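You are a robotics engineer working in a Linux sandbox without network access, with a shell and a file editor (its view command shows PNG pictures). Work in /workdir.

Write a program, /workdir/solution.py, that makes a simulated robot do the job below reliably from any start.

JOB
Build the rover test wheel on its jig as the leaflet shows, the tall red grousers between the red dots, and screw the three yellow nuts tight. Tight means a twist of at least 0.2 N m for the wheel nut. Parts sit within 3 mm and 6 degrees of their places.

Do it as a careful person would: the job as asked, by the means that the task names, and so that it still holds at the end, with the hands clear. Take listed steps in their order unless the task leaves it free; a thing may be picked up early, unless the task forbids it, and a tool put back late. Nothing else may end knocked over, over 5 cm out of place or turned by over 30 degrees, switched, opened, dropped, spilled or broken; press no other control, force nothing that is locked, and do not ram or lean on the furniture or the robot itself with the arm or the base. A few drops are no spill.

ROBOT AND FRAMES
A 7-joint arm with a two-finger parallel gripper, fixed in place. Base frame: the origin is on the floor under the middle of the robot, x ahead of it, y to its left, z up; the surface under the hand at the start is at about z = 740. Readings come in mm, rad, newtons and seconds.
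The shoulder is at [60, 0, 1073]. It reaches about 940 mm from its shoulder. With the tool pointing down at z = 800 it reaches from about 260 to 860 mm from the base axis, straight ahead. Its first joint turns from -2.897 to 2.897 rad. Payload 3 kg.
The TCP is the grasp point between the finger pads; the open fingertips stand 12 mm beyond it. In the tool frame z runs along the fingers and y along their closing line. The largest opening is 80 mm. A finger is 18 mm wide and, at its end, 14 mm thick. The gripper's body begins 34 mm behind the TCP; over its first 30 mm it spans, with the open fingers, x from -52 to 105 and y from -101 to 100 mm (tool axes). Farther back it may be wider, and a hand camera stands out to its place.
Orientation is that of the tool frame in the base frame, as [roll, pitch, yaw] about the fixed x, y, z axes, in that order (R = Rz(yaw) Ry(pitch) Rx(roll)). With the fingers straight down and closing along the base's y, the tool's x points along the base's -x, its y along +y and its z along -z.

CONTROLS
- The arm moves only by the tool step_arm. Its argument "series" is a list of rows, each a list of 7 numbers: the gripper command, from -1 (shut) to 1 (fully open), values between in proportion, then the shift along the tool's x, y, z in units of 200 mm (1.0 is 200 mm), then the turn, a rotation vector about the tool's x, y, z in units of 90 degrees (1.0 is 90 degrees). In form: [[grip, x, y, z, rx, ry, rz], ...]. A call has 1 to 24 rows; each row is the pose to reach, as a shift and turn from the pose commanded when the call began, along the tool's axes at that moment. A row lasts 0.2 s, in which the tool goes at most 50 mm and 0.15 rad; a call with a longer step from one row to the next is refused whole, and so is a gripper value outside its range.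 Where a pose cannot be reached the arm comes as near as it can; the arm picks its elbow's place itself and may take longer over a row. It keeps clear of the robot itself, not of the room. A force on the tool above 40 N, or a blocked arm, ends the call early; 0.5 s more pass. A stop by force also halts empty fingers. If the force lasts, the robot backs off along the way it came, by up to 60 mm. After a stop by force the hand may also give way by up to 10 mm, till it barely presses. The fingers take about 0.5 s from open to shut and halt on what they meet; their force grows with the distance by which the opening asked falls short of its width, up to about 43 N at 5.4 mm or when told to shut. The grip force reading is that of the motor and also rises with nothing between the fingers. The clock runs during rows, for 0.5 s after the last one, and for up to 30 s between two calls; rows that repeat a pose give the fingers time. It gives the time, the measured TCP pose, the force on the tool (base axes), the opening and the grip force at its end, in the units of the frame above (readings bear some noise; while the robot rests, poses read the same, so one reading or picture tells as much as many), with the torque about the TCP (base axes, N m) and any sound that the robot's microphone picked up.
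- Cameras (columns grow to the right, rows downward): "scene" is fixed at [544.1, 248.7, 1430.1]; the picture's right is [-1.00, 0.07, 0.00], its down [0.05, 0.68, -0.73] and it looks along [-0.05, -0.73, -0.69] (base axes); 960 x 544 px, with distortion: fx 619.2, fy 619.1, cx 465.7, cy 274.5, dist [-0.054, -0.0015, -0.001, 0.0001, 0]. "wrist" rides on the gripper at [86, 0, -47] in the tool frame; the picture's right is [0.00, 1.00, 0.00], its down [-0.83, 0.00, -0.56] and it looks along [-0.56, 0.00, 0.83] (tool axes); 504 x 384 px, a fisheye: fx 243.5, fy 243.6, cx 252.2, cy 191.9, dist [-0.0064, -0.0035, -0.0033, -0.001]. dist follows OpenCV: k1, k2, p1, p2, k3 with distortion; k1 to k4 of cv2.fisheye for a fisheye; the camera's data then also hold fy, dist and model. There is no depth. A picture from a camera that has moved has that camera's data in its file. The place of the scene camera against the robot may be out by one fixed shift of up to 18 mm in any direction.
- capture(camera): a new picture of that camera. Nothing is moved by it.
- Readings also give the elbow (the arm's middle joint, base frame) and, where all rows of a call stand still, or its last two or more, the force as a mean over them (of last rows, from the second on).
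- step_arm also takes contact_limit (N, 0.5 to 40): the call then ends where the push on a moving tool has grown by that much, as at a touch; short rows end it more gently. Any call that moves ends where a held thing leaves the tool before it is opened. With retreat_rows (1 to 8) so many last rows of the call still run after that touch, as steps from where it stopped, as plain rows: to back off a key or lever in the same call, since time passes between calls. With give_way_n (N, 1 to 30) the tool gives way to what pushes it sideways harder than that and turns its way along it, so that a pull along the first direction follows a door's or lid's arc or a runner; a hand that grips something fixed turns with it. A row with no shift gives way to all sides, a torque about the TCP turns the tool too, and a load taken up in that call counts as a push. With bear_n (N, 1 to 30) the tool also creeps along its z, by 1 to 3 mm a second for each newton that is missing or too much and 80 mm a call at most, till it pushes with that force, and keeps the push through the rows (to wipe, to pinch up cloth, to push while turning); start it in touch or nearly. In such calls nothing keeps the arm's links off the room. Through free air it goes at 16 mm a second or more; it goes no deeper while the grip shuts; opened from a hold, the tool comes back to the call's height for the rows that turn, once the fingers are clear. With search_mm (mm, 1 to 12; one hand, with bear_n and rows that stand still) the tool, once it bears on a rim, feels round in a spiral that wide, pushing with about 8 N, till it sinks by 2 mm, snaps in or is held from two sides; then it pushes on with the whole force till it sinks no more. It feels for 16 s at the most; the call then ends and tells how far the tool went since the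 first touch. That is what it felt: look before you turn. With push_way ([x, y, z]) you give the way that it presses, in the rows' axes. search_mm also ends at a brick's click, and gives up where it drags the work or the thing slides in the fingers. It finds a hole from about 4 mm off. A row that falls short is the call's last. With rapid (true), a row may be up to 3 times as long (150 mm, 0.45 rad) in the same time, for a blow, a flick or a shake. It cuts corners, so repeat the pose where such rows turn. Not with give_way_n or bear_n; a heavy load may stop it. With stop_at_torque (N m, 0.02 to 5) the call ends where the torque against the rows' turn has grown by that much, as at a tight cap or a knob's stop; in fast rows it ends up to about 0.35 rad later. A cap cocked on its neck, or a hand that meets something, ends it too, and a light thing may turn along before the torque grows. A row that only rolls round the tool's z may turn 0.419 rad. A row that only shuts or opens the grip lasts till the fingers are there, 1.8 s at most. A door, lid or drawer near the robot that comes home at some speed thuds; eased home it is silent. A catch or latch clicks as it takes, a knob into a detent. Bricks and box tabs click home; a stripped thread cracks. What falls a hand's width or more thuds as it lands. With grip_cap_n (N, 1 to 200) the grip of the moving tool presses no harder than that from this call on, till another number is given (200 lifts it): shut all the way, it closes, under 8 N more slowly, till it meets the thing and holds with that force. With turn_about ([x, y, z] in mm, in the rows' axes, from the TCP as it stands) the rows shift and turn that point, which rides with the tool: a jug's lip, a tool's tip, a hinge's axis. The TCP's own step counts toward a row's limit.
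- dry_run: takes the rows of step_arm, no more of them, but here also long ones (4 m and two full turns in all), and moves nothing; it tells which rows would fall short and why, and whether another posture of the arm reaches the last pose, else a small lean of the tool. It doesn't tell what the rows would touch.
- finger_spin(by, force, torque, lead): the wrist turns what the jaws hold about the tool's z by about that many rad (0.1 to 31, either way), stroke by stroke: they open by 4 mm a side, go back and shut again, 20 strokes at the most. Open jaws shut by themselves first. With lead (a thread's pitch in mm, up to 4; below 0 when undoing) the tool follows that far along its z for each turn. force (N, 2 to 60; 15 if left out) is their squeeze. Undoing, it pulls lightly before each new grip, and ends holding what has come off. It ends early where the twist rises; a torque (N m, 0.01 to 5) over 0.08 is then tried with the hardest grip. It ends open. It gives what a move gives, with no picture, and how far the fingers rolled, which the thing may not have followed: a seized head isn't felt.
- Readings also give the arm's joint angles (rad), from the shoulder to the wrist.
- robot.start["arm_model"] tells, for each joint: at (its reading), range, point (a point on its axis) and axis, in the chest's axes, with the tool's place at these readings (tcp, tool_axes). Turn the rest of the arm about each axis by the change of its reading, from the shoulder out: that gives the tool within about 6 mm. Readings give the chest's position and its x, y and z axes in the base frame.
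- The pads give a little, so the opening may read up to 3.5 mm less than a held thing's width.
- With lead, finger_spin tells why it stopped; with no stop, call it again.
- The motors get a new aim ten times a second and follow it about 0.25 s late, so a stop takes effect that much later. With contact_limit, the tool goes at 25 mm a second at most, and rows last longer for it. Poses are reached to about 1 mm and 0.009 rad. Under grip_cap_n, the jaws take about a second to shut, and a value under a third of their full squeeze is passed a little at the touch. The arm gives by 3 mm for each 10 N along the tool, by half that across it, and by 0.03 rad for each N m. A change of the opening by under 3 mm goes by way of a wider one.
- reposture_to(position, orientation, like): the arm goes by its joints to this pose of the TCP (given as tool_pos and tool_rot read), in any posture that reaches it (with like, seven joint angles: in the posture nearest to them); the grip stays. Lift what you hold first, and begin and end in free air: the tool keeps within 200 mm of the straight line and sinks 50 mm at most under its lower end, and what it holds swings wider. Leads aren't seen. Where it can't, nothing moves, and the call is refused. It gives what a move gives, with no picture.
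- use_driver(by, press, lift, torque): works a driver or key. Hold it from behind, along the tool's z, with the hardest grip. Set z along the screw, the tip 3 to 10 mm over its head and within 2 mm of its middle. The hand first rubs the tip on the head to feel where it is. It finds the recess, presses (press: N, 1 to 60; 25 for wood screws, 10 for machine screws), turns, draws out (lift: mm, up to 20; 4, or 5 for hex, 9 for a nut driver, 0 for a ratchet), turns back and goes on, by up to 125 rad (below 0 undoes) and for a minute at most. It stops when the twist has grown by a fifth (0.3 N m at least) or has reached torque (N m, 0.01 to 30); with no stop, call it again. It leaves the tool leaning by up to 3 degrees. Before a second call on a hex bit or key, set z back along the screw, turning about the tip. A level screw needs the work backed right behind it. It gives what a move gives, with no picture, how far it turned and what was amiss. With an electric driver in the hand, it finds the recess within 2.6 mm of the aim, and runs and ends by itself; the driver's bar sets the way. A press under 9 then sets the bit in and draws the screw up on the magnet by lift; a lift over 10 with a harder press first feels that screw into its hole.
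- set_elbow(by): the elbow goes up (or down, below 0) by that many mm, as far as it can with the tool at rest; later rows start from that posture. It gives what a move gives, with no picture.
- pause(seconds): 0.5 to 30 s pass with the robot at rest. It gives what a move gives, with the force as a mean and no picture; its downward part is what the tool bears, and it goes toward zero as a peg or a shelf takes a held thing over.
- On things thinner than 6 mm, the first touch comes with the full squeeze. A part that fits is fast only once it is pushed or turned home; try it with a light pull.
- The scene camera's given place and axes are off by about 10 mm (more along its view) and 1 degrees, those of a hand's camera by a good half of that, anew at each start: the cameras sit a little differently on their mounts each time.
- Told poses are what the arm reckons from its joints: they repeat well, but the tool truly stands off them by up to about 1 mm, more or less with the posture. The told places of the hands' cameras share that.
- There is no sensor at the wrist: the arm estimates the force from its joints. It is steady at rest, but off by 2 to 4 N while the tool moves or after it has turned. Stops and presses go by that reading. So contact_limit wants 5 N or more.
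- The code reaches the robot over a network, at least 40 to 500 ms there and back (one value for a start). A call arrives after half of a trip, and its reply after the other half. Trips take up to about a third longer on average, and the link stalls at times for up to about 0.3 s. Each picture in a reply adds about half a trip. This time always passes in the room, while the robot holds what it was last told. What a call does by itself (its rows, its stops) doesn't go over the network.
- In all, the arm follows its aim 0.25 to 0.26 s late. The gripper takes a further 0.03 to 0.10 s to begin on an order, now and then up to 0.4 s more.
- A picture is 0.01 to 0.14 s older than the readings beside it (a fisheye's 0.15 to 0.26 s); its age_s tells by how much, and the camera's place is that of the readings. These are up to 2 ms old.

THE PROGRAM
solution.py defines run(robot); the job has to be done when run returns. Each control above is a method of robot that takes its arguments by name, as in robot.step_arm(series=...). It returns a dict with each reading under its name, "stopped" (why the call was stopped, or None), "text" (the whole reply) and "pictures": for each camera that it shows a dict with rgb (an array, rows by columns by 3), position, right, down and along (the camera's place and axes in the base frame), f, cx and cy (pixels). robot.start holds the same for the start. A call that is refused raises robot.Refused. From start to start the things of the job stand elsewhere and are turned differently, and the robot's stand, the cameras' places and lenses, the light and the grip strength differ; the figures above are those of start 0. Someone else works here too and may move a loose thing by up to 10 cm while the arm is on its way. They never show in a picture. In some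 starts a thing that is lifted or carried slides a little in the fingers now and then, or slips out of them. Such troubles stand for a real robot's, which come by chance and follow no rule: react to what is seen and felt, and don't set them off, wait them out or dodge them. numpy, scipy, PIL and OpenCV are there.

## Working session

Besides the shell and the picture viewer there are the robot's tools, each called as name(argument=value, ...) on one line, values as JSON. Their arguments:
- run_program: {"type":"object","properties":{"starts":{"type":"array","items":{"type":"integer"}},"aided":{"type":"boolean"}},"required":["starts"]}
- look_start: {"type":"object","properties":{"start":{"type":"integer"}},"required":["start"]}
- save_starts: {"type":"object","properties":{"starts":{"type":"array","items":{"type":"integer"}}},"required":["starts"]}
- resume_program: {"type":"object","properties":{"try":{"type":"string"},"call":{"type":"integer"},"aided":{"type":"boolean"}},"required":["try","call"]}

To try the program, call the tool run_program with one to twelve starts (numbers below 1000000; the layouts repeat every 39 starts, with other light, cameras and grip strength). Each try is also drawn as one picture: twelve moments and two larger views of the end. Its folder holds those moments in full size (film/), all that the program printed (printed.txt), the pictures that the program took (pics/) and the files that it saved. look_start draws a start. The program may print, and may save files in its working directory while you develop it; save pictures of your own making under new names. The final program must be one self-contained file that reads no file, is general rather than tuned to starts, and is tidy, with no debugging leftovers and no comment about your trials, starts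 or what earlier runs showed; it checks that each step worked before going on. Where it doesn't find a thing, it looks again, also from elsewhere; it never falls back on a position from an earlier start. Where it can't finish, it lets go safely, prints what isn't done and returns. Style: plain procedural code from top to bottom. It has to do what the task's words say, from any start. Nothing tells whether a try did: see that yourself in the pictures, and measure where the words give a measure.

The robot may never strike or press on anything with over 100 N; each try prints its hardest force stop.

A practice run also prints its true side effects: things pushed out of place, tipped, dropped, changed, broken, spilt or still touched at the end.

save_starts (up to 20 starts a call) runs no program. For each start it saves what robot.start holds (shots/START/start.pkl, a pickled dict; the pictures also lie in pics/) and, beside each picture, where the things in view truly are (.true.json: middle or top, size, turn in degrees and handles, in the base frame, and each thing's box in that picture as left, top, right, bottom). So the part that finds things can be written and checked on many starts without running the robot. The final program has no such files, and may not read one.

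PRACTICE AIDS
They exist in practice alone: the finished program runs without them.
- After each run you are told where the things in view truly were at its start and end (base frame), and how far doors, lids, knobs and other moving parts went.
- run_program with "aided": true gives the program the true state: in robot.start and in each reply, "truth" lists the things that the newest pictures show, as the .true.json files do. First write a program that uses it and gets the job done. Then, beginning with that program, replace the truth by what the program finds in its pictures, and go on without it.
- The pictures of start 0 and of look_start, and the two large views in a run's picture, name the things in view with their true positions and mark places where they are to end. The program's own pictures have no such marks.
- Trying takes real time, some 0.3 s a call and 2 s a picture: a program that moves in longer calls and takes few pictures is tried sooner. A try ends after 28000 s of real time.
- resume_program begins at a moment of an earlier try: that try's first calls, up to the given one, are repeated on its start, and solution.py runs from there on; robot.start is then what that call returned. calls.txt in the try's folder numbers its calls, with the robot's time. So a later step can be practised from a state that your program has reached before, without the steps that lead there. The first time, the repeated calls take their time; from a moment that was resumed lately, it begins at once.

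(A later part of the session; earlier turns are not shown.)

run_program(starts=[52025,52026,52027,52028,52029,52030,52031,52032,52033,52034,52035,52036])

```text
start 52025: the program ran to its end; ended at 1019 s after 507 calls; force stops 0; side effects: none; picture: runs/081_start52025/film.png
truly, at the start (base frame, mm): hub flange middle [26.0, 771.0, 752.0], turned -156.0 degrees; slotted rim middle [-127.0, 421.0, 765.0], turned -3.0 degrees; tall grouser middle [215.0, 588.0, 768.0], turned 98.0 degrees; low grouser middle [164.0, 576.0, 768.0], turned 98.0 degrees; low grouser middle [267.0, 590.0, 768.0], turned 98.0 degrees; tall grouser middle [257.0, 662.0, 768.0], turned 98.0 degrees; low grouser middle [155.0, 642.0, 768.0], turned 98.0 degrees; low grouser middle [206.0, 649.0, 768.0], turned 98.0 degrees; tall grouser middle [145.0, 714.0, 768.0], turned 98.0 degrees; low grouser middle [197.0, 716.0, 768.0], turned 98.0 degrees; low grouser middle [249.0, 723.0, 768.0], turned 98.0 degrees; keeper disc middle [-230.0, 714.0, 748.0], turned 126.0 degrees; wheel nut middle [170.0, 505.0, 759.0], turned -172.0 degrees; wheel nut middle [213.0, 519.0, 759.0], turned -48.0 degrees; wheel nut middle [279.0, 520.0, 759.0], turned -172.0 degrees; sample tin middle [355.0, 552.0, 757.0], turned 7.0 degrees
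truly, at the end (base frame, mm): slotted rim middle [-15.0, 637.0, 803.0], turned 0.0 degrees; tall grouser middle [-16.0, 704.0, 805.0], turned 90.0 degrees; low grouser middle [-76.0, 647.0, 805.0], turned 170.0 degrees; low grouser middle [6.0, 579.0, 805.0], turned -70.0 degrees; tall grouser middle [43.0, 603.0, 805.0], turned -30.0 degrees; low grouser middle [-37.0, 579.0, 805.0], turned -110.0 degrees; low grouser middle [45.0, 647.0, 805.0], turned 10.0 degrees; tall grouser middle [-74.0, 604.0, 805.0], turned -150.0 degrees; low grouser middle [24.0, 684.0, 805.0], turned 50.0 degrees; low grouser middle [-55.0, 684.0, 805.0], turned 130.0 degrees; keeper disc middle [-14.0, 637.0, 836.0], turned 0.0 degrees; wheel nut middle [-15.0, 669.0, 845.0], turned 164.0 degrees; wheel nut middle [-42.0, 621.0, 845.0], turned 79.0 degrees; wheel nut middle [13.0, 621.0, 845.0], turned 81.0 degrees; wheel leaflet middle [-21.0, 941.0, 873.0], turned 1.0 degrees; parts board middle [210.0, 617.0, 748.0], turned 8.0 degrees
A wheel nut is no longer where it was seen.
The wheel is built and its three nuts are tight.

start 52026: the program ran to its end; ended at 1091 s after 587 calls; force stops 0; side effects: none; picture: runs/081_start52026/film.png
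truly, at the start (base frame, mm): hub flange middle [666.0, -399.0, 752.0], turned -133.0 degrees; slotted rim middle [394.0, -234.0, 765.0], turned 157.0 degrees; tall grouser middle [379.0, -509.0, 768.0], turned -55.0 degrees; low grouser middle [418.0, -475.0, 768.0], turned -55.0 degrees; low grouser middle [333.0, -535.0, 768.0], turned -55.0 degrees; tall grouser middle [375.0, -594.0, 768.0], turned -55.0 degrees; low grouser middle [457.0, -529.0, 768.0], turned -55.0 degrees; low grouser middle [415.0, -559.0, 768.0], turned -55.0 degrees; tall grouser middle [499.0, -588.0, 768.0], turned -55.0 degrees; low grouser middle [454.0, -614.0, 768.0], turned -55.0 degrees; low grouser middle [411.0, -644.0, 768.0], turned -55.0 degrees; keeper disc middle [640.0, -209.0, 748.0], turned -23.0 degrees; wheel nut middle [380.0, -426.0, 759.0], turned 55.0 degrees; wheel nut middle [335.0, -447.0, 759.0], turned 35.0 degrees; wheel nut middle [290.0, -479.0, 759.0], turned 35.0 degrees
truly, at the end (base frame, mm): slotted rim middle [531.0, -369.0, 803.0], turned -135.0 degrees; tall grouser middle [579.0, -416.0, 805.0], turned -45.0 degrees; low grouser middle [583.0, -333.0, 805.0], turned 35.0 degrees; low grouser middle [506.0, -312.0, 805.0], turned 115.0 degrees; tall grouser middle [466.0, -386.0, 805.0], turned -166.0 degrees; low grouser middle [496.0, -419.0, 805.0], turned -126.0 degrees; low grouser middle [593.0, -374.0, 805.0], turned -5.0 degrees; tall grouser middle [549.0, -304.0, 805.0], turned 75.0 degrees; low grouser middle [536.0, -430.0, 805.0], turned -85.0 degrees; low grouser middle [475.0, -342.0, 805.0], turned 155.0 degrees; keeper disc middle [532.0, -369.0, 836.0], turned -135.0 degrees; wheel nut middle [554.0, -392.0, 845.0],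 turned -3.0 degrees; wheel nut middle [540.0, -338.0, 845.0], turned 55.0 degrees; wheel nut middle [501.0, -377.0, 845.0], turned 50.0 degrees; wheel leaflet middle [741.0, -578.0, 873.0], turned -138.0 degrees; parts board middle [396.0, -533.0, 748.0], turned -145.0 degrees
A tall grouser has slipped out of the fingers.
A tall grouser has slipped out of the fingers.
A low grouser has slipped out of the fingers.
The wheel is built and its three nuts are tight.

start 52027: the program ran to its end; ended at 1157 s after 482 calls; force stops 0; side effects: none; picture: runs/081_start52027/film.png
truly, at the start (base frame, mm): hub flange middle [610.0, 564.0, 752.0], turned 41.0 degrees; slotted rim middle [271.0, 321.0, 765.0], turned -58.0 degrees; tall grouser middle [660.0, 325.0, 768.0], turned 57.0 degrees; low grouser middle [613.0, 349.0, 768.0], turned 57.0 degrees; low grouser middle [700.0, 291.0, 768.0], turned 57.0 degrees; tall grouser middle [740.0, 352.0, 768.0], turned 57.0 degrees; low grouser middle [650.0, 405.0, 768.0], turned 57.0 degrees; low grouser middle [693.0, 376.0, 768.0], turned 57.0 degrees; tall grouser middle [690.0, 465.0, 768.0], turned 57.0 degrees; low grouser middle [730.0, 432.0, 768.0], turned 57.0 degrees; low grouser middle [774.0, 403.0, 768.0], turned 57.0 degrees; keeper disc middle [380.0, 562.0, 748.0], turned -109.0 degrees; wheel nut middle [566.0, 314.0, 759.0], turned 68.0 degrees; wheel nut middle [618.0, 261.0, 759.0], turned 147.0 degrees; wheel nut middle [664.0, 231.0, 759.0], turned 147.0 degrees
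truly, at the end (base frame, mm): slotted rim middle [510.0, 461.0, 803.0], turned 76.0 degrees; tall grouser middle [445.0, 477.0, 805.0], turned 166.0 degrees; low grouser middle [474.0, 511.0, 805.0], turned 128.0 degrees; low grouser middle [562.0, 426.0, 805.0], turned -33.0 degrees; tall grouser middle [529.0, 396.0, 805.0], turned -74.0 degrees; low grouser middle [571.0, 468.0, 805.0], turned 6.0 degrees; tall grouser middle [557.0, 509.0, 805.0], turned 46.0 degrees; low grouser middle [454.0, 434.0, 805.0], turned -154.0 degrees; low grouser middle [485.0, 405.0, 805.0], turned -113.0 degrees; keeper disc middle [511.0, 462.0, 836.0], turned -45.0 degrees; wheel nut middle [533.0, 484.0, 845.0], turned -159.0 degrees; wheel nut middle [519.0, 430.0, 845.0], turned -114.0 degrees; wheel nut middle [480.0, 469.0, 845.0], turned -96.0 degrees; wheel leaflet middle [724.0, 674.0, 873.0], turned -45.0 degrees; parts board middle [676.0, 349.0, 748.0], turned -33.0 degrees
The wheel is built and its three nuts are tight.

start 52028: the program ran to its end; ended at 1327 s after 643 calls; force stops 0; side effects: none; picture: runs/081_start52028/film.png
truly, at the start (base frame, mm): hub flange middle [557.0, 599.0, 752.0], turned -126.0 degrees; slotted rim middle [360.0, 365.0, 765.0], turned 67.0 degrees; tall grouser middle [588.0, 309.0, 768.0], turned 50.0 degrees; low grouser middle [544.0, 338.0, 768.0], turned 50.0 degrees; low grouser middle [624.0, 271.0, 768.0], turned 50.0 degrees; tall grouser middle [671.0, 326.0, 768.0], turned 50.0 degrees; low grouser middle [588.0, 389.0, 768.0], turned 50.0 degrees; low grouser middle [627.0, 356.0, 768.0], turned 50.0 degrees; tall grouser middle [634.0, 445.0, 768.0], turned 50.0 degrees; low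 grouser middle [671.0, 407.0, 768.0], turned 50.0 degrees; low grouser middle [710.0, 373.0, 768.0], turned 50.0 degrees; keeper disc middle [362.0, 677.0, 748.0], turned 10.0 degrees; wheel nut middle [496.0, 286.0, 759.0], turned 140.0 degrees; wheel nut middle [538.0, 250.0, 759.0], turned 140.0 degrees; wheel nut middle [576.0, 227.0, 759.0], turned 150.0 degrees
truly, at the end (base frame, mm): slotted rim middle [475.0, 496.0, 803.0], turned 76.0 degrees; tall grouser middle [522.0, 545.0, 805.0], turned 46.0 degrees; low grouser middle [420.0, 470.0, 805.0], turned -155.0 degrees; low grouser middle [450.0, 441.0, 805.0], turned -115.0 degrees; tall grouser middle [494.0, 432.0, 805.0], turned -74.0 degrees; low grouser middle [527.0, 462.0, 805.0], turned -34.0 degrees; low grouser middle [537.0, 503.0, 805.0], turned 6.0 degrees; tall grouser middle [410.0, 513.0, 805.0], turned 166.0 degrees; low grouser middle [439.0, 547.0, 805.0], turned 126.0 degrees; keeper disc middle [475.0, 496.0, 836.0], turned -165.0 degrees; wheel nut middle [444.0, 505.0, 845.0], turned 28.0 degrees; wheel nut middle [498.0, 519.0, 845.0], turned -86.0 degrees; wheel nut middle [483.0, 465.0, 845.0], turned -2.0 degrees; wheel leaflet middle [689.0, 710.0, 873.0], turned -45.0 degrees; parts board middle [607.0, 330.0, 748.0], turned -40.0 degrees
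A tall grouser has slipped out of the fingers.
A tall grouser has slipped out of the fingers.
A tall grouser has slipped out of the fingers.
The wheel is built and its three nuts are tight.

start 52029: the program ran to its end; ended at 1260 s after 568 calls; force stops 0; side effects: none; picture: runs/081_start52029/film.png
truly, at the start (base frame, mm): hub flange middle [-2.0, 481.0, 752.0], turned -156.0 degrees; slotted rim middle [-208.0, 538.0, 765.0], turned -161.0 degrees; tall grouser middle [180.0, 595.0, 768.0], turned 84.0 degrees; low grouser middle [127.0, 594.0, 768.0], turned 84.0 degrees; low grouser middle [231.0, 584.0, 768.0], turned 84.0 degrees; tall grouser middle [238.0, 656.0, 768.0], turned 84.0 degrees; low grouser middle [134.0, 661.0, 768.0], turned 84.0 degrees; low grouser middle [186.0, 656.0, 768.0], turned 84.0 degrees; tall grouser middle [141.0, 733.0, 768.0], turned 84.0 degrees; low grouser middle [192.0, 723.0, 768.0], turned 84.0 degrees; low grouser middle [244.0, 718.0, 768.0], turned 84.0 degrees; keeper disc middle [-268.0, 698.0, 748.0], turned 78.0 degrees; wheel nut middle [98.0, 529.0, 759.0], turned 30.0 degrees; wheel nut middle [161.0, 505.0, 759.0], turned 9.0 degrees; wheel nut middle [227.0, 514.0, 759.0], turned 174.0 degrees; sample tin middle [355.0, 552.0, 757.0], turned 7.0 degrees
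truly, at the end (base frame, mm): slotted rim middle [-15.0, 637.0, 803.0], turned 120.0 degrees; tall grouser middle [-15.0, 704.0, 805.0], turned 90.0 degrees; low grouser middle [25.0, 685.0, 805.0], turned 50.0 degrees; low grouser middle [46.0, 648.0, 805.0], turned 10.0 degrees; tall grouser middle [44.0, 604.0, 805.0], turned -30.0 degrees; low grouser middle [-55.0, 683.0, 805.0], turned 132.0 degrees; low grouser middle [-36.0, 579.0, 805.0], turned -110.0 degrees; tall grouser middle [-73.0, 602.0, 805.0], turned -150.0 degrees; low grouser middle [-76.0, 647.0, 805.0], turned 170.0 degrees; low grouser middle [7.0, 579.0, 805.0], turned -70.0 degrees; keeper disc middle [-14.0, 636.0, 836.0], turned -120.0 degrees; wheel nut middle [13.0, 621.0, 845.0], turned 172.0 degrees; wheel nut middle [-15.0, 669.0, 845.0], turned -2.0 degrees; wheel nut middle [-42.0, 621.0, 845.0], turned 82.0 degrees; wheel leaflet middle [49.0, 910.0, 873.0], turned 5.0 degrees; parts board middle [183.0, 623.0, 748.0], turned -6.0 degrees
A hub flange is no longer where it was seen.
A low grouser has slipped out of the fingers.
A wheel nut has slipped out of the fingers.
The wheel is built and its three nuts are tight.

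start 52030: the program ran to its end; ended at 941 s after 510 calls; force stops 0; side effects: none; picture: runs/081_start52030/film.png
truly, at the start (base frame, mm): hub flange middle [782.0, 136.0, 752.0], turned -71.0 degrees; slotted rim middle [458.0, 164.0, 765.0], turned -96.0 degrees; tall grouser middle [511.0, -93.0, 768.0], turned 0.0 degrees; low grouser middle [506.0, -41.0, 768.0], turned 0.0 degrees; low grouser middle [506.0, -145.0, 768.0], turned 0.0 degrees; tall grouser middle [579.0, -145.0, 768.0], turned 0.0 degrees; low grouser middle [573.0, -41.0, 768.0], turned 0.0 degrees; low grouser middle [573.0, -93.0, 768.0], turned 0.0 degrees; tall grouser middle [645.0, -40.0, 768.0], turned 0.0 degrees; low grouser middle [640.0, -92.0, 768.0], turned 0.0 degrees; low grouser middle [640.0, -144.0, 768.0], turned 0.0 degrees; keeper disc middle [628.0, 322.0, 748.0], turned 82.0 degrees; wheel nut middle [435.0, -39.0, 759.0], turned 90.0 degrees; wheel nut middle [454.0, -83.0, 759.0], turned 129.0 degrees; wheel nut middle [436.0, -149.0, 759.0], turned 90.0 degrees; parts board middle [540.0, -93.0, 748.0], turned -90.0 degrees
truly, at the end (base frame, mm): slotted rim middle [638.0, 116.0, 803.0], turned -90.0 degrees; tall grouser middle [604.0, 174.0, 805.0], turned 120.0 degrees; low grouser middle [685.0, 76.0, 805.0], turned -40.0 degrees; low grouser middle [580.0, 95.0, 805.0], turned -159.0 degrees; tall grouser middle [605.0, 57.0, 805.0], turned -120.0 degrees; low grouser middle [685.0, 156.0, 805.0], turned 41.0 degrees; low grouser middle [579.0, 137.0, 805.0], turned 161.0 degrees; tall grouser middle [705.0, 116.0, 805.0], turned 0.0 degrees; low grouser middle [649.0, 55.0, 805.0], turned -80.0 degrees; low grouser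 middle [648.0, 177.0, 805.0], turned 80.0 degrees; keeper disc middle [637.0, 116.0, 836.0], turned 30.0 degrees; wheel nut middle [621.0, 143.0, 845.0], turned 145.0 degrees; wheel nut middle [669.0, 115.0, 845.0], turned -70.0 degrees; wheel nut middle [621.0, 88.0, 845.0], turned -69.0 degrees; wheel leaflet middle [945.0, 99.0, 873.0], turned -90.0 degrees; parts board middle [540.0, -92.0, 748.0], turned -90.0 degrees
A tall grouser has slipped out of the fingers.
The wheel is built and its three nuts are tight.

start 52031: the program ran to its end; ended at 1418 s after 588 calls; force stops 0; side effects: none; picture: runs/081_start52031/film.png
truly, at the start (base frame, mm): hub flange middle [223.0, 769.0, 752.0], turned -96.0 degrees; slotted rim middle [-16.0, 563.0, 765.0], turned 165.0 degrees; tall grouser middle [402.0, 587.0, 768.0], turned 104.0 degrees; low grouser middle [353.0, 570.0, 768.0], turned 104.0 degrees; low grouser middle [454.0, 594.0, 768.0], turned 104.0 degrees; tall grouser middle [437.0, 665.0, 768.0], turned 104.0 degrees; low grouser middle [337.0, 635.0, 768.0], turned 104.0 degrees; low grouser middle [388.0, 647.0, 768.0], turned 104.0 degrees; tall grouser middle [320.0, 705.0, 768.0], turned 104.0 degrees; low grouser middle [372.0, 712.0, 768.0], turned 104.0 degrees; low grouser middle [423.0, 724.0, 768.0], turned 104.0 degrees; keeper disc middle [-20.0, 735.0, 748.0], turned 46.0 degrees; wheel nut middle [367.0, 500.0, 759.0], turned -166.0 degrees; wheel nut middle [420.0, 513.0, 759.0], turned -166.0 degrees; wheel nut middle [479.0, 546.0, 759.0], turned -52.0 degrees
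truly, at the end (base frame, mm): slotted rim middle [185.0, 638.0, 803.0], turned -120.0 degrees; tall grouser middle [184.0, 705.0, 805.0], turned 90.0 degrees; low grouser middle [206.0, 580.0, 805.0], turned -69.0 degrees; tall grouser middle [127.0, 603.0, 805.0], turned -150.0 degrees; low grouser middle [224.0, 686.0, 805.0], turned 51.0 degrees; low grouser middle [164.0, 579.0, 805.0], turned -109.0 degrees; tall grouser middle [244.0, 605.0, 805.0], turned -30.0 degrees; low grouser middle [246.0, 649.0, 805.0], turned 11.0 degrees; low grouser middle [124.0, 648.0, 805.0], turned 171.0 degrees; keeper disc middle [185.0, 637.0, 836.0], turned 0.0 degrees; wheel nut middle [185.0, 669.0, 845.0], turned 3.0 degrees; wheel nut middle [158.0, 621.0, 845.0], turned 61.0 degrees; wheel nut middle [213.0, 621.0, 845.0], turned 144.0 degrees; wheel leaflet middle [177.0, 943.0, 873.0], turned -1.0 degrees; parts board middle [395.0, 615.0, 748.0], turned 14.0 degrees
A low grouser has slipped out of the fingers.
A low grouser is no longer where it was seen.
The wheel is built and its three nuts are tight.

start 52032: the program ran to its end; ended at 849 s after 465 calls; force stops 0; side effects: none; picture: runs/081_start52032/film.png
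truly, at the start (base frame, mm): hub flange middle [776.0, 65.0, 752.0], turned 100.0 degrees; slotted rim middle [469.0, 41.0, 765.0], turned 120.0 degrees; tall grouser middle [515.0, -160.0, 768.0], turned 1.0 degrees; low grouser middle [509.0, -108.0, 768.0], turned 1.0 degrees; low grouser middle [510.0, -212.0, 768.0], turned 1.0 degrees; tall grouser middle [583.0, -211.0, 768.0], turned 1.0 degrees; low grouser middle [576.0, -107.0, 768.0], turned 1.0 degrees; low grouser middle [577.0, -159.0, 768.0], turned 1.0 degrees; tall grouser middle [649.0, -107.0, 768.0], turned 1.0 degrees; low grouser middle [644.0, -159.0, 768.0], turned 1.0 degrees; low grouser middle [644.0, -211.0, 768.0], turned 1.0 degrees; keeper disc middle [716.0, 247.0, 748.0], turned 24.0 degrees; wheel nut middle [438.0, -106.0, 759.0], turned 91.0 degrees; wheel nut middle [439.0, -161.0, 759.0], turned 91.0 degrees; wheel nut middle [439.0, -216.0, 759.0], turned 91.0 degrees; sample tin middle [552.0, -305.0, 757.0], turned -83.0 degrees
truly, at the end (base frame, mm): slotted rim middle [638.0, 65.0, 803.0], turned -90.0 degrees; tall grouser middle [604.0, 124.0, 805.0], turned 120.0 degrees; low grouser middle [685.0, 26.0, 805.0], turned -40.0 degrees; low grouser middle [580.0, 87.0, 805.0], turned 159.0 degrees; tall grouser middle [604.0, 7.0, 805.0], turned -120.0 degrees; low grouser middle [579.0, 44.0, 805.0], turned -159.0 degrees; low grouser middle [685.0, 105.0, 805.0], turned 40.0 degrees; tall grouser middle [705.0, 65.0, 805.0], turned 0.0 degrees; low grouser middle [648.0, 5.0, 805.0], turned -81.0 degrees; low grouser middle [649.0, 125.0, 805.0], turned 80.0 degrees; keeper disc middle [637.0, 66.0, 836.0], turned -90.0 degrees; wheel nut middle [669.0,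 65.0, 845.0], turned 61.0 degrees; wheel nut middle [621.0, 93.0, 845.0], turned -12.0 degrees; wheel nut middle [621.0, 37.0, 845.0], turned -153.0 degrees; wheel leaflet middle [950.0, 38.0, 873.0], turned -90.0 degrees; parts board middle [544.0, -160.0, 748.0], turned -89.0 degrees
The wheel is built and its three nuts are tight.

start 52033: the program ran to its end; ended at 957 s after 520 calls; force stops 0; side effects: none; picture: runs/081_start52033/film.png
truly, at the start (base frame, mm): hub flange middle [750.0, 268.0, 752.0], turned 142.0 degrees; slotted rim middle [479.0, 347.0, 765.0], turned 163.0 degrees; tall grouser middle [570.0, 26.0, 768.0], turned -11.0 degrees; low grouser middle [575.0, 78.0, 768.0], turned -11.0 degrees; low grouser middle [555.0, -24.0, 768.0], turned -11.0 degrees; tall grouser middle [626.0, -37.0, 768.0], turned -11.0 degrees; low grouser middle [640.0, 66.0, 768.0], turned -11.0 degrees; low grouser middle [630.0, 15.0, 768.0], turned -11.0 degrees; tall grouser middle [712.0, 52.0, 768.0], turned -11.0 degrees; low grouser middle [696.0, 2.0, 768.0], turned -11.0 degrees; low grouser middle [686.0, -49.0, 768.0], turned -11.0 degrees; keeper disc middle [743.0, 426.0, 748.0], turned -101.0 degrees; wheel nut middle [506.0, 95.0, 759.0], turned 79.0 degrees; wheel nut middle [478.0, 34.0, 759.0], turned -28.0 degrees; wheel nut middle [485.0, -13.0, 759.0], turned 79.0 degrees; sample tin middle [552.0, -243.0, 757.0], turned -102.0 degrees
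truly, at the end (base frame, mm): slotted rim middle [638.0, 215.0, 803.0], turned 30.0 degrees; tall grouser middle [604.0, 273.0, 805.0], turned 120.0 degrees; low grouser middle [685.0, 254.0, 805.0], turned 40.0 degrees; low grouser middle [580.0, 236.0, 805.0], turned 160.0 degrees; tall grouser middle [604.0, 157.0, 805.0], turned -120.0 degrees; low grouser middle [649.0, 276.0, 805.0], turned 80.0 degrees; low grouser middle [684.0, 175.0, 805.0], turned -40.0 degrees; tall grouser middle [705.0, 214.0, 805.0], turned 0.0 degrees; low grouser middle [580.0, 194.0, 805.0], turned -160.0 degrees; low grouser middle [648.0, 154.0, 805.0], turned -80.0 degrees; keeper disc middle [638.0, 216.0, 836.0], turned 30.0 degrees; wheel nut middle [669.0, 215.0, 845.0], turned -114.0 degrees; wheel nut middle [621.0, 243.0, 845.0], turned -149.0 degrees; wheel nut middle [621.0, 187.0, 845.0], turned -115.0 degrees; wheel leaflet middle [944.0, 304.0, 873.0], turned -88.0 degrees; parts board middle [598.0, 21.0, 748.0], turned -101.0 degrees
A wheel nut is no longer where it was seen.
The wheel is built and its three nuts are tight.

start 52034: the program ran to its end; ended at 1066 s after 513 calls; force stops 0; side effects: none; picture: runs/081_start52034/film.png
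truly, at the start (base frame, mm): hub flange middle [556.0, 669.0, 752.0], turned 63.0 degrees; slotted rim middle [375.0, 401.0, 765.0], turned 44.0 degrees; tall grouser middle [595.0, 365.0, 768.0], turned 46.0 degrees; low grouser middle [553.0, 397.0, 768.0], turned 46.0 degrees; low grouser middle [628.0, 325.0, 768.0], turned 46.0 degrees; tall grouser middle [678.0, 378.0, 768.0], turned 46.0 degrees; low grouser middle [599.0, 446.0, 768.0], turned 46.0 degrees; low grouser middle [637.0, 410.0, 768.0], turned 46.0 degrees; tall grouser middle [649.0, 498.0, 768.0], turned 46.0 degrees; low grouser middle [683.0, 458.0, 768.0], turned 46.0 degrees; low grouser middle [721.0, 422.0, 768.0], turned 46.0 degrees; keeper disc middle [412.0, 763.0, 748.0], turned -157.0 degrees; wheel nut middle [484.0, 348.0, 759.0], turned 136.0 degrees; wheel nut middle [542.0, 310.0, 759.0], turned 136.0 degrees; wheel nut middle [582.0, 272.0, 759.0], turned 136.0 degrees; sample tin middle [677.0, 245.0, 757.0], turned -38.0 degrees
truly, at the end (base frame, mm): slotted rim middle [476.0, 566.0, 803.0], turned -45.0 degrees; tall grouser middle [523.0, 614.0, 805.0], turned 45.0 degrees; low grouser middle [450.0, 510.0, 805.0], turned -111.0 degrees; low grouser middle [441.0, 617.0, 805.0], turned 125.0 degrees; tall grouser middle [494.0, 502.0, 805.0], turned -75.0 degrees; low grouser middle [537.0, 572.0, 805.0], turned 5.0 degrees; low grouser middle [481.0, 628.0, 805.0], turned 85.0 degrees; tall grouser middle [411.0, 583.0, 805.0], turned 165.0 degrees; low grouser middle [527.0, 532.0, 805.0], turned -35.0 degrees; low grouser middle [420.0, 540.0, 805.0], turned -155.0 degrees; keeper disc middle [475.0, 567.0, 836.0], turned -44.0 degrees; wheel nut middle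 [498.0, 590.0, 845.0], turned -10.0 degrees; wheel nut middle [483.0, 536.0, 845.0], turned -52.0 degrees; wheel nut middle [444.0, 575.0, 845.0], turned -46.0 degrees; wheel leaflet middle [694.0, 790.0, 873.0], turned -44.0 degrees; parts board middle [614.0, 386.0, 748.0], turned -44.0 degrees
A low grouser has slipped out of the fingers.
The wheel is built and its three nuts are tight.

start 52035: the program ran to its end; ended at 1124 s after 580 calls; force stops 0; side effects: none; picture: runs/081_start52035/film.png
truly, at the start (base frame, mm): hub flange middle [549.0, 618.0, 752.0], turned 49.0 degrees; slotted rim middle [199.0, 503.0, 765.0], turned 29.0 degrees; tall grouser middle [579.0, 358.0, 768.0], turned 38.0 degrees; low grouser middle [543.0, 396.0, 768.0], turned 38.0 degrees; low grouser middle [607.0, 313.0, 768.0], turned 38.0 degrees; tall grouser middle [664.0, 357.0, 768.0], turned 38.0 degrees; low grouser middle [596.0, 436.0, 768.0], turned 38.0 degrees; low grouser middle [628.0, 395.0, 768.0], turned 38.0 degrees; tall grouser middle [654.0, 481.0, 768.0], turned 38.0 degrees; low grouser middle [681.0, 436.0, 768.0], turned 38.0 degrees; low grouser middle [713.0, 395.0, 768.0], turned 38.0 degrees; keeper disc middle [276.0, 681.0, 748.0], turned -16.0 degrees; wheel nut middle [489.0, 364.0, 759.0], turned 154.0 degrees; wheel nut middle [519.0, 311.0, 759.0], turned 128.0 degrees; wheel nut middle [552.0, 268.0, 759.0], turned 128.0 degrees; sample tin middle [641.0, 210.0, 757.0], turned -38.0 degrees
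truly, at the end (base frame, mm): slotted rim middle [440.0, 531.0, 803.0], turned 76.0 degrees; tall grouser middle [375.0, 548.0, 805.0], turned 166.0 degrees; low grouser middle [491.0, 496.0, 805.0], turned -35.0 degrees; low grouser middle [404.0, 581.0, 805.0], turned 126.0 degrees; tall grouser middle [458.0, 466.0, 805.0], turned -74.0 degrees; low grouser middle [502.0, 537.0, 805.0], turned 7.0 degrees; low grouser middle [445.0, 593.0, 805.0], turned 87.0 degrees; tall grouser middle [487.0, 580.0, 805.0], turned 46.0 degrees; low grouser middle [385.0, 505.0, 805.0], turned -154.0 degrees; low grouser middle [415.0, 475.0, 805.0], turned -114.0 degrees; keeper disc middle [440.0, 531.0, 836.0], turned 75.0 degrees; wheel nut middle [448.0, 501.0, 845.0], turned -112.0 degrees; wheel nut middle [462.0, 554.0, 845.0], turned -116.0 degrees; wheel nut middle [409.0, 540.0, 845.0], turned -107.0 degrees; wheel leaflet middle [653.0, 745.0, 873.0], turned -45.0 degrees; parts board middle [602.0, 375.0, 748.0], turned -52.0 degrees
The wheel is built and its three nuts are tight.

start 52036: the program ran to its end; ended at 987 s after 502 calls; force stops 0; side effects: none; picture: runs/081_start52036/film.png
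truly, at the start (base frame, mm): hub flange middle [31.0, 776.0, 752.0], turned 12.0 degrees; slotted rim middle [-21.0, 449.0, 765.0], turned -38.0 degrees; tall grouser middle [188.0, 626.0, 768.0], turned 84.0 degrees; low grouser middle [136.0, 626.0, 768.0], turned 84.0 degrees; low grouser middle [239.0, 616.0, 768.0], turned 84.0 degrees; tall grouser middle [246.0, 688.0, 768.0], turned 84.0 degrees; low grouser middle [142.0, 693.0, 768.0], turned 84.0 degrees; low grouser middle [194.0, 688.0, 768.0], turned 84.0 degrees; tall grouser middle [150.0, 765.0, 768.0], turned 84.0 degrees; low grouser middle [201.0, 754.0, 768.0], turned 84.0 degrees; low grouser middle [253.0, 749.0, 768.0], turned 84.0 degrees; keeper disc middle [-164.0, 710.0, 748.0], turned 0.0 degrees; wheel nut middle [126.0, 556.0, 759.0], turned 174.0 degrees; wheel nut middle [184.0, 570.0, 759.0], turned 31.0 degrees; wheel nut middle [235.0, 545.0, 759.0], turned 174.0 degrees; sample tin middle [355.0, 552.0, 757.0], turned 7.0 degrees
truly, at the end (base frame, mm): slotted rim middle [-15.0, 637.0, 803.0], turned 0.0 degrees; tall grouser middle [-15.0, 704.0, 805.0], turned 90.0 degrees; low grouser middle [6.0, 579.0, 805.0], turned -70.0 degrees; low grouser middle [24.0, 684.0, 805.0], turned 50.0 degrees; tall grouser middle [43.0, 603.0, 805.0], turned -30.0 degrees; low grouser middle [-76.0, 648.0, 805.0], turned 170.0 degrees; low grouser middle [-55.0, 685.0, 805.0], turned 130.0 degrees; tall grouser middle [-74.0, 603.0, 805.0], turned -150.0 degrees; low grouser middle [-36.0, 579.0, 805.0], turned -110.0 degrees; low grouser middle [45.0, 648.0, 805.0], turned 10.0 degrees; keeper disc middle [-15.0, 637.0, 836.0], turned 120.0 degrees; wheel nut middle [-42.0,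 621.0, 845.0], turned -166.0 degrees; wheel nut middle [-15.0, 669.0, 845.0], turned 0.0 degrees; wheel nut middle [13.0, 621.0, 845.0], turned 93.0 degrees; wheel leaflet middle [-24.0, 944.0, 873.0], turned 1.0 degrees; parts board middle [191.0, 655.0, 748.0], turned -6.0 degrees
A hub flange has slipped out of the fingers.
The wheel is built and its three nuts are tight.
```

```bash
cd /workdir && cat dev/slotview.py && python3 dev/slotview.py 081 52027,510,461,86 52028,475,496,86 52031,185,638,131; ls runs/081_start52027 runs/081_start52027/film; ls runs/081_start52027/pics | tail -8
```

```text
import sys,json,glob,numpy as np,cv2
sys.path.insert(0,'/workdir/dev'); import solution_048 as S
rows=[]
for a in sys.argv[2:]:
    s,x,y,ang=map(int,a.split(','))
    P=np.array([x,y,805.])+65*S.heading(ang)
    fs=sorted(glob.glob(f'/workdir/runs/{sys.argv[1]}_start{s}/pics/*wrist.json'),key=lambda f:int(f.split('/')[-1].split('_')[0]))[-20:]
    C=[]
    for f in fs:
        d=json.load(open(f)); v=dict(camera=S.told_camera(d),dist=d['dist'],fisheye=True,f=np.array([d['f'],d['fy']]),c=np.array([d['cx'],d['cy']]))
        p=S.project(v,P[None])[0]; e=np.array(d['position'])-P
        if 40<p[0]<460 and 20<p[1]<300: C.append((-(S.unit(e)@S.heading(ang)),f,p))
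    ims=[]
    for _,f,p in sorted(C,key=lambda c:c[0])[:3]:
        im=cv2.imread(f.replace('.json','.png')); cv2.circle(im,tuple(int(t) for t in p),34,(255,0,255),1)
        im=cv2.resize(cv2.getRectSubPix(im,(200,130),tuple(map(float,p))),None,fx=2,fy=2); cv2.putText(im,f'{s} {f[-14:-11]}',(4,16),0,.6,(0,255,255),2); ims.append(im)
    while len(ims)<3: ims.append(np.zeros((260,400,3),np.uint8))
    rows.append(np.hstack(ims))
cv2.imwrite('/workdir/dev/slotview.png',np.vstack(rows))
runs/081_start52027:
calls.txt
film
film.png
pics
printed.txt
solution.py

runs/081_start52027/film:
00_0s.png
01_41s.png
02_71s.png
03_117s.png
04_193s.png
05_272s.png
06_340s.png
07_469s.png
08_644s.png
09_878s.png
10_976s.png
11_1157s.png
509_wrist.json
509_wrist.png
517_wrist.json
517_wrist.png
525_wrist.json
525_wrist.png
533_wrist.json
533_wrist.png
```

View /workdir/dev/slotview.png

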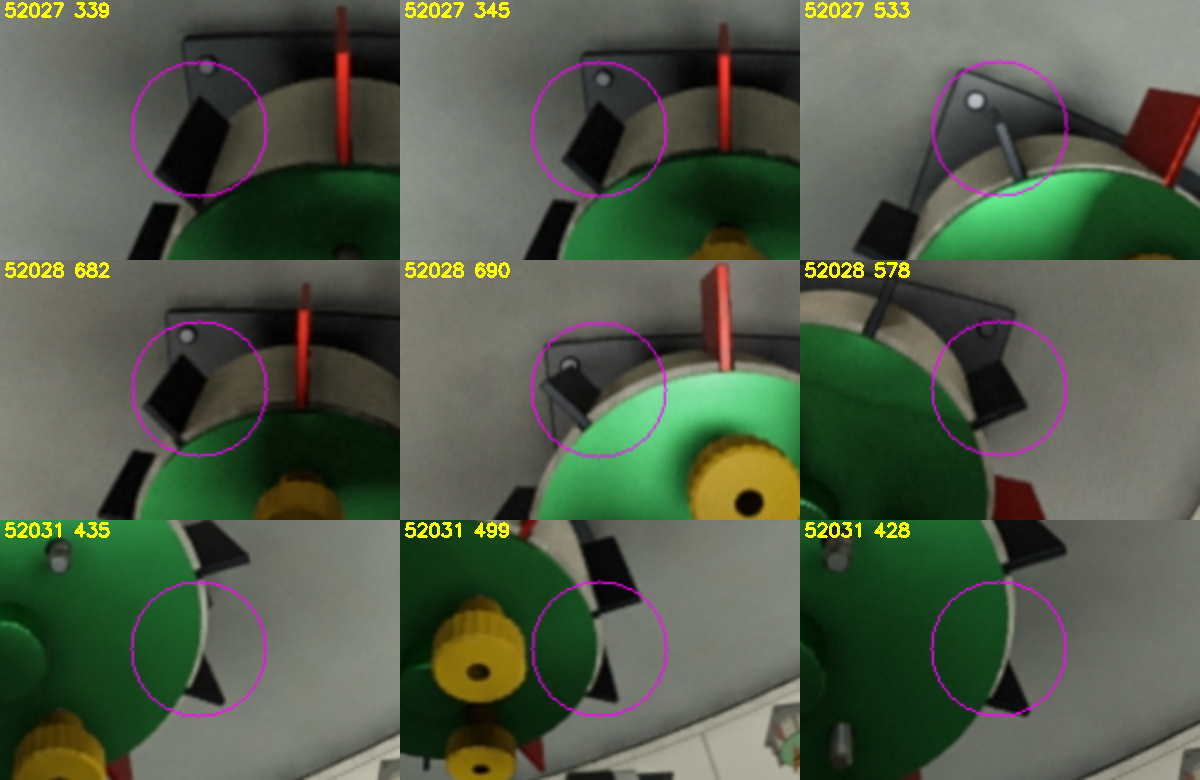

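View /workdir/runs/081_start52028/film.png

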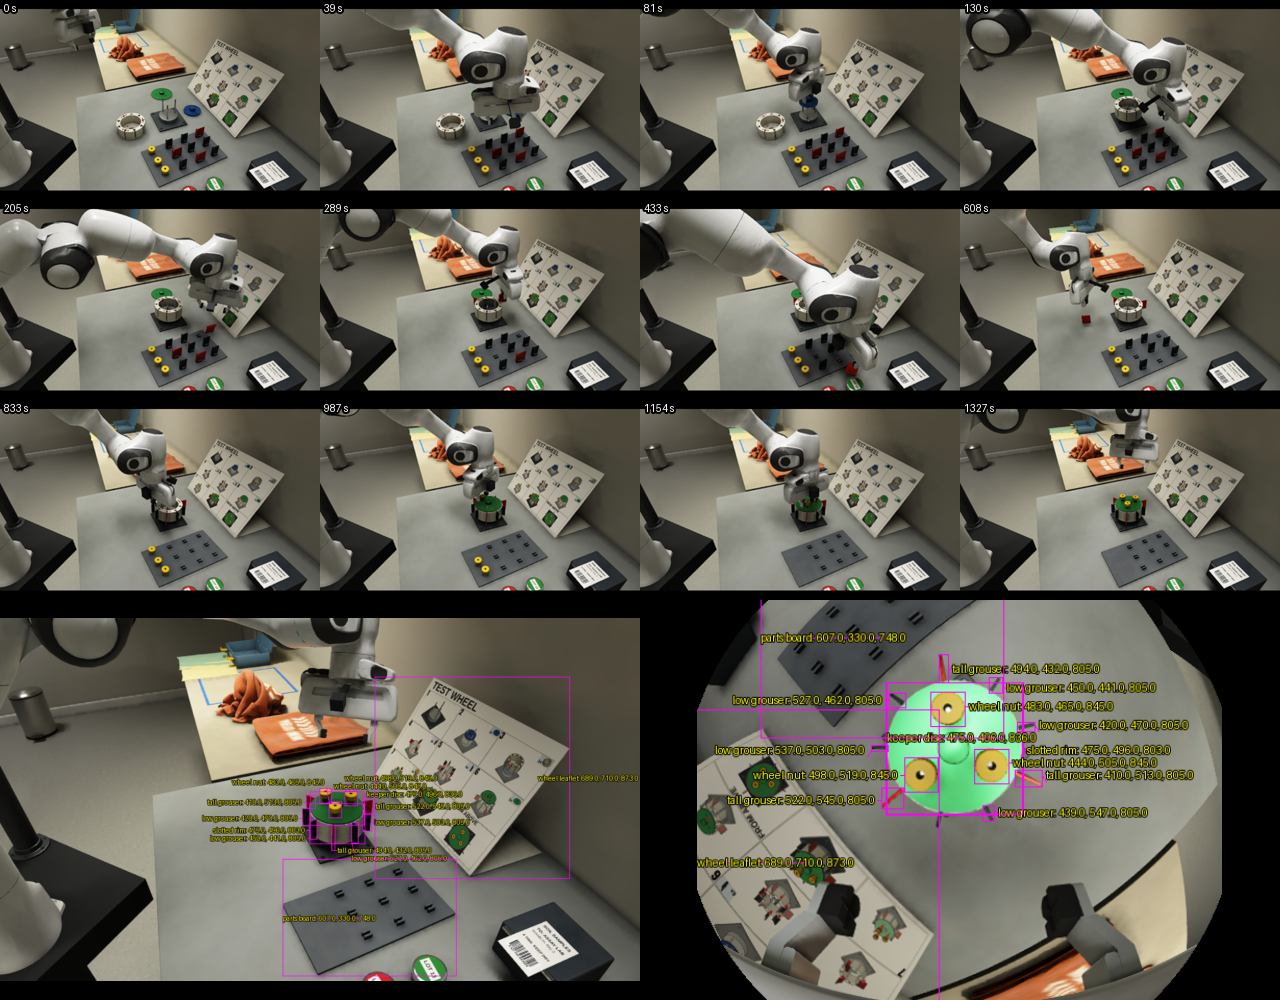

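```bash
cd /workdir && for s in $(seq 52025 52036); do echo "== $s"; grep -n "finger_spin" runs/081_start$s/calls.txt | cut -c1-200 | tail -12; done | head -120
```

```text
== 52025
324:324 538.3 s finger_spin
384:384 666.7 s finger_spin
476:476 881.6 s finger_spin
478:478 894.0 s finger_spin
485:485 916.0 s finger_spin
492:492 961.4 s finger_spin
499:499 996.9 s finger_spin
502:502 1012.2 s finger_spin
== 52026
450:450 798.7 s finger_spin
505:505 906.0 s finger_spin
560:560 1017.0 s finger_spin
568:568 1041.4 s finger_spin
575:575 1061.9 s finger_spin
582:582 1082.3 s finger_spin
== 52027
339:339 706.8 s finger_spin
341:341 721.1 s finger_spin
396:396 861.3 s finger_spin
399:399 877.6 s finger_spin
454:454 1011.7 s finger_spin
461:461 1053.6 s finger_spin
469:469 1081.5 s finger_spin
476:476 1143.8 s finger_spin
== 52028
502:502 986.9 s finger_spin
559:559 1121.5 s finger_spin
615:615 1247.4 s finger_spin
623:623 1272.2 s finger_spin
630:630 1294.0 s finger_spin
637:637 1315.8 s finger_spin
== 52029
383:383 748.1 s finger_spin
386:386 763.7 s finger_spin
446:446 892.5 s finger_spin
534:534 1081.2 s finger_spin
544:544 1114.3 s finger_spin
551:551 1169.7 s finger_spin
554:554 1187.9 s finger_spin
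562:562 1248.1 s finger_spin
== 52030
365:365 625.7 s finger_spin
421:421 741.6 s finger_spin
483:483 869.2 s finger_spin
490:490 890.0 s finger_spin
497:497 910.1 s finger_spin
504:504 930.6 s finger_spin
== 52031
420:420 840.1 s finger_spin
423:423 856.0 s finger_spin
484:484 1029.7 s finger_spin
487:487 1045.4 s finger_spin
551:551 1214.5 s finger_spin
553:553 1228.5 s finger_spin
560:560 1275.4 s finger_spin
563:563 1292.7 s finger_spin
571:571 1331.1 s finger_spin
574:574 1347.3 s finger_spin
581:581 1395.1 s finger_spin
583:583 1409.5 s finger_spin
== 52032
325:325 521.0 s finger_spin
380:380 633.9 s finger_spin
438:438 762.0 s finger_spin
446:446 785.4 s finger_spin
453:453 805.8 s finger_spin
460:460 841.7 s finger_spin
== 52033
344:344 587.5 s finger_spin
432:432 761.5 s finger_spin
493:493 884.7 s finger_spin
500:500 904.9 s finger_spin
507:507 925.3 s finger_spin
514:514 946.1 s finger_spin
== 52034
365:365 709.7 s finger_spin
426:426 850.7 s finger_spin
486:486 986.8 s finger_spin
493:493 1008.9 s finger_spin
500:500 1030.9 s finger_spin
507:507 1053.2 s finger_spin
== 52035
424:424 727.7 s finger_spin
427:427 742.5 s finger_spin
484:484 864.1 s finger_spin
546:546 993.2 s finger_spin
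555:555 1018.5 s finger_spin
562:562 1052.1 s finger_spin
565:565 1067.8 s finger_spin
572:572 1101.8 s finger_spin
575:575 1117.1 s finger_spin
== 52036
358:358 632.3 s finger_spin
419:419 768.4 s finger_spin
473:473 903.1 s finger_spin
482:482 931.5 s finger_spin
489:489 954.2 s finger_spin
496:496 975.2 s finger_spin
```

View /workdir/runs/081_start52031/film.png

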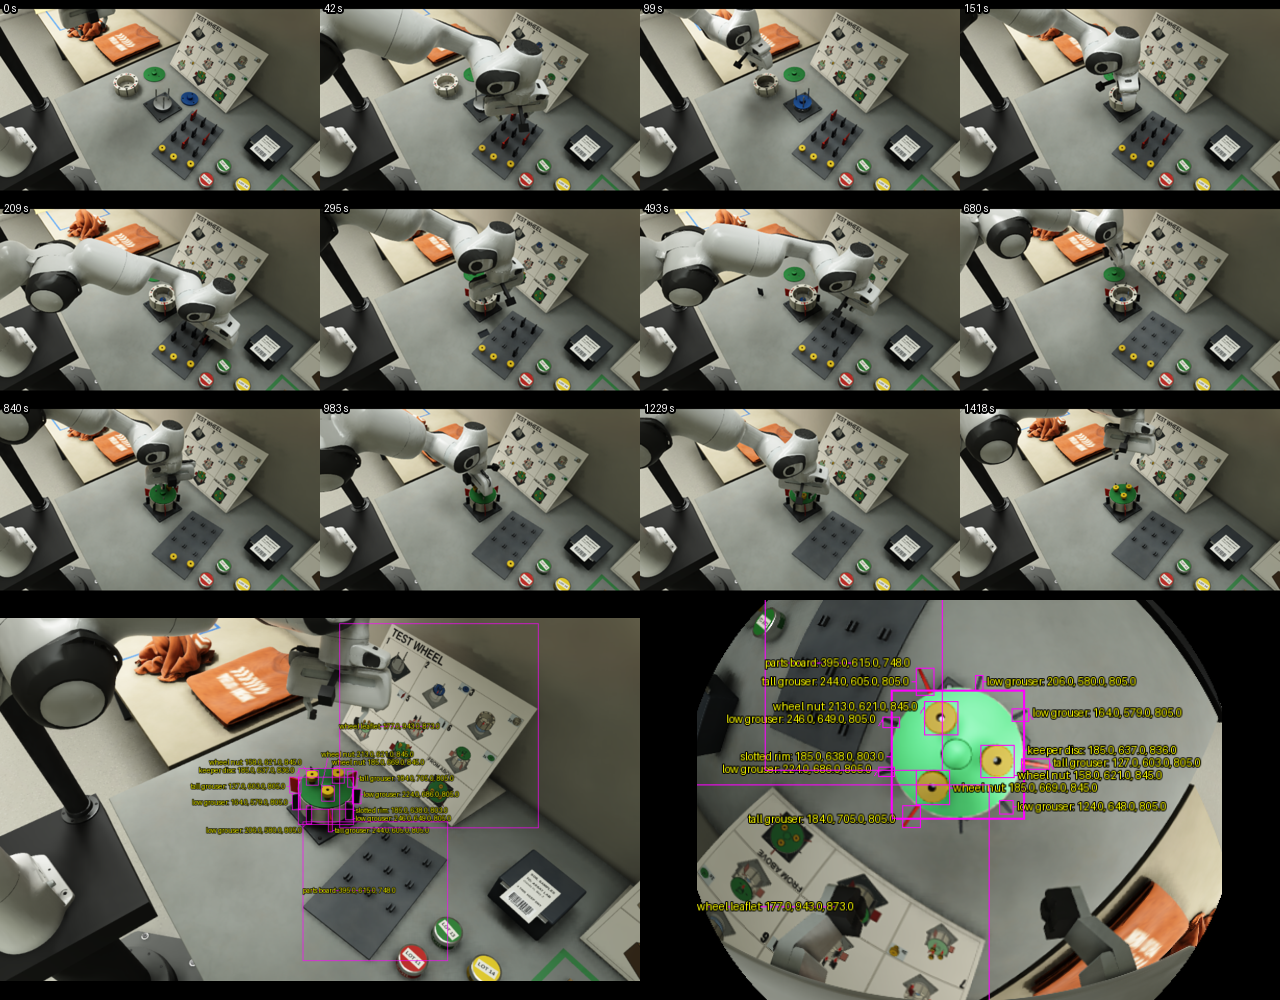

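```bash
cd /workdir && cmp solution.py runs/081_start52036/solution.py && echo same && cat runs/081_start520*/printed.txt | sort | uniq -c && grep -n -i "start [0-9]\|trial\|earlier run\|debug\|TODO" solution.py | head; grep -n "^import\|^from" solution.py
```

```text
same
      1 A hub flange has slipped out of the fingers.
      1 A hub flange is no longer where it was seen.
      4 A low grouser has slipped out of the fingers.
      1 A low grouser is no longer where it was seen.
      6 A tall grouser has slipped out of the fingers.
      1 A wheel nut has slipped out of the fingers.
      2 A wheel nut is no longer where it was seen.
     12 The wheel is built and its three nuts are tight.
9:import itertools
11:import cv2
12:import numpy as np
13:from numpy.linalg import inv, norm
14:from scipy.ndimage import gaussian_filter1d
15:from scipy.optimize import least_squares
16:from scipy.spatial.transform import Rotation
```

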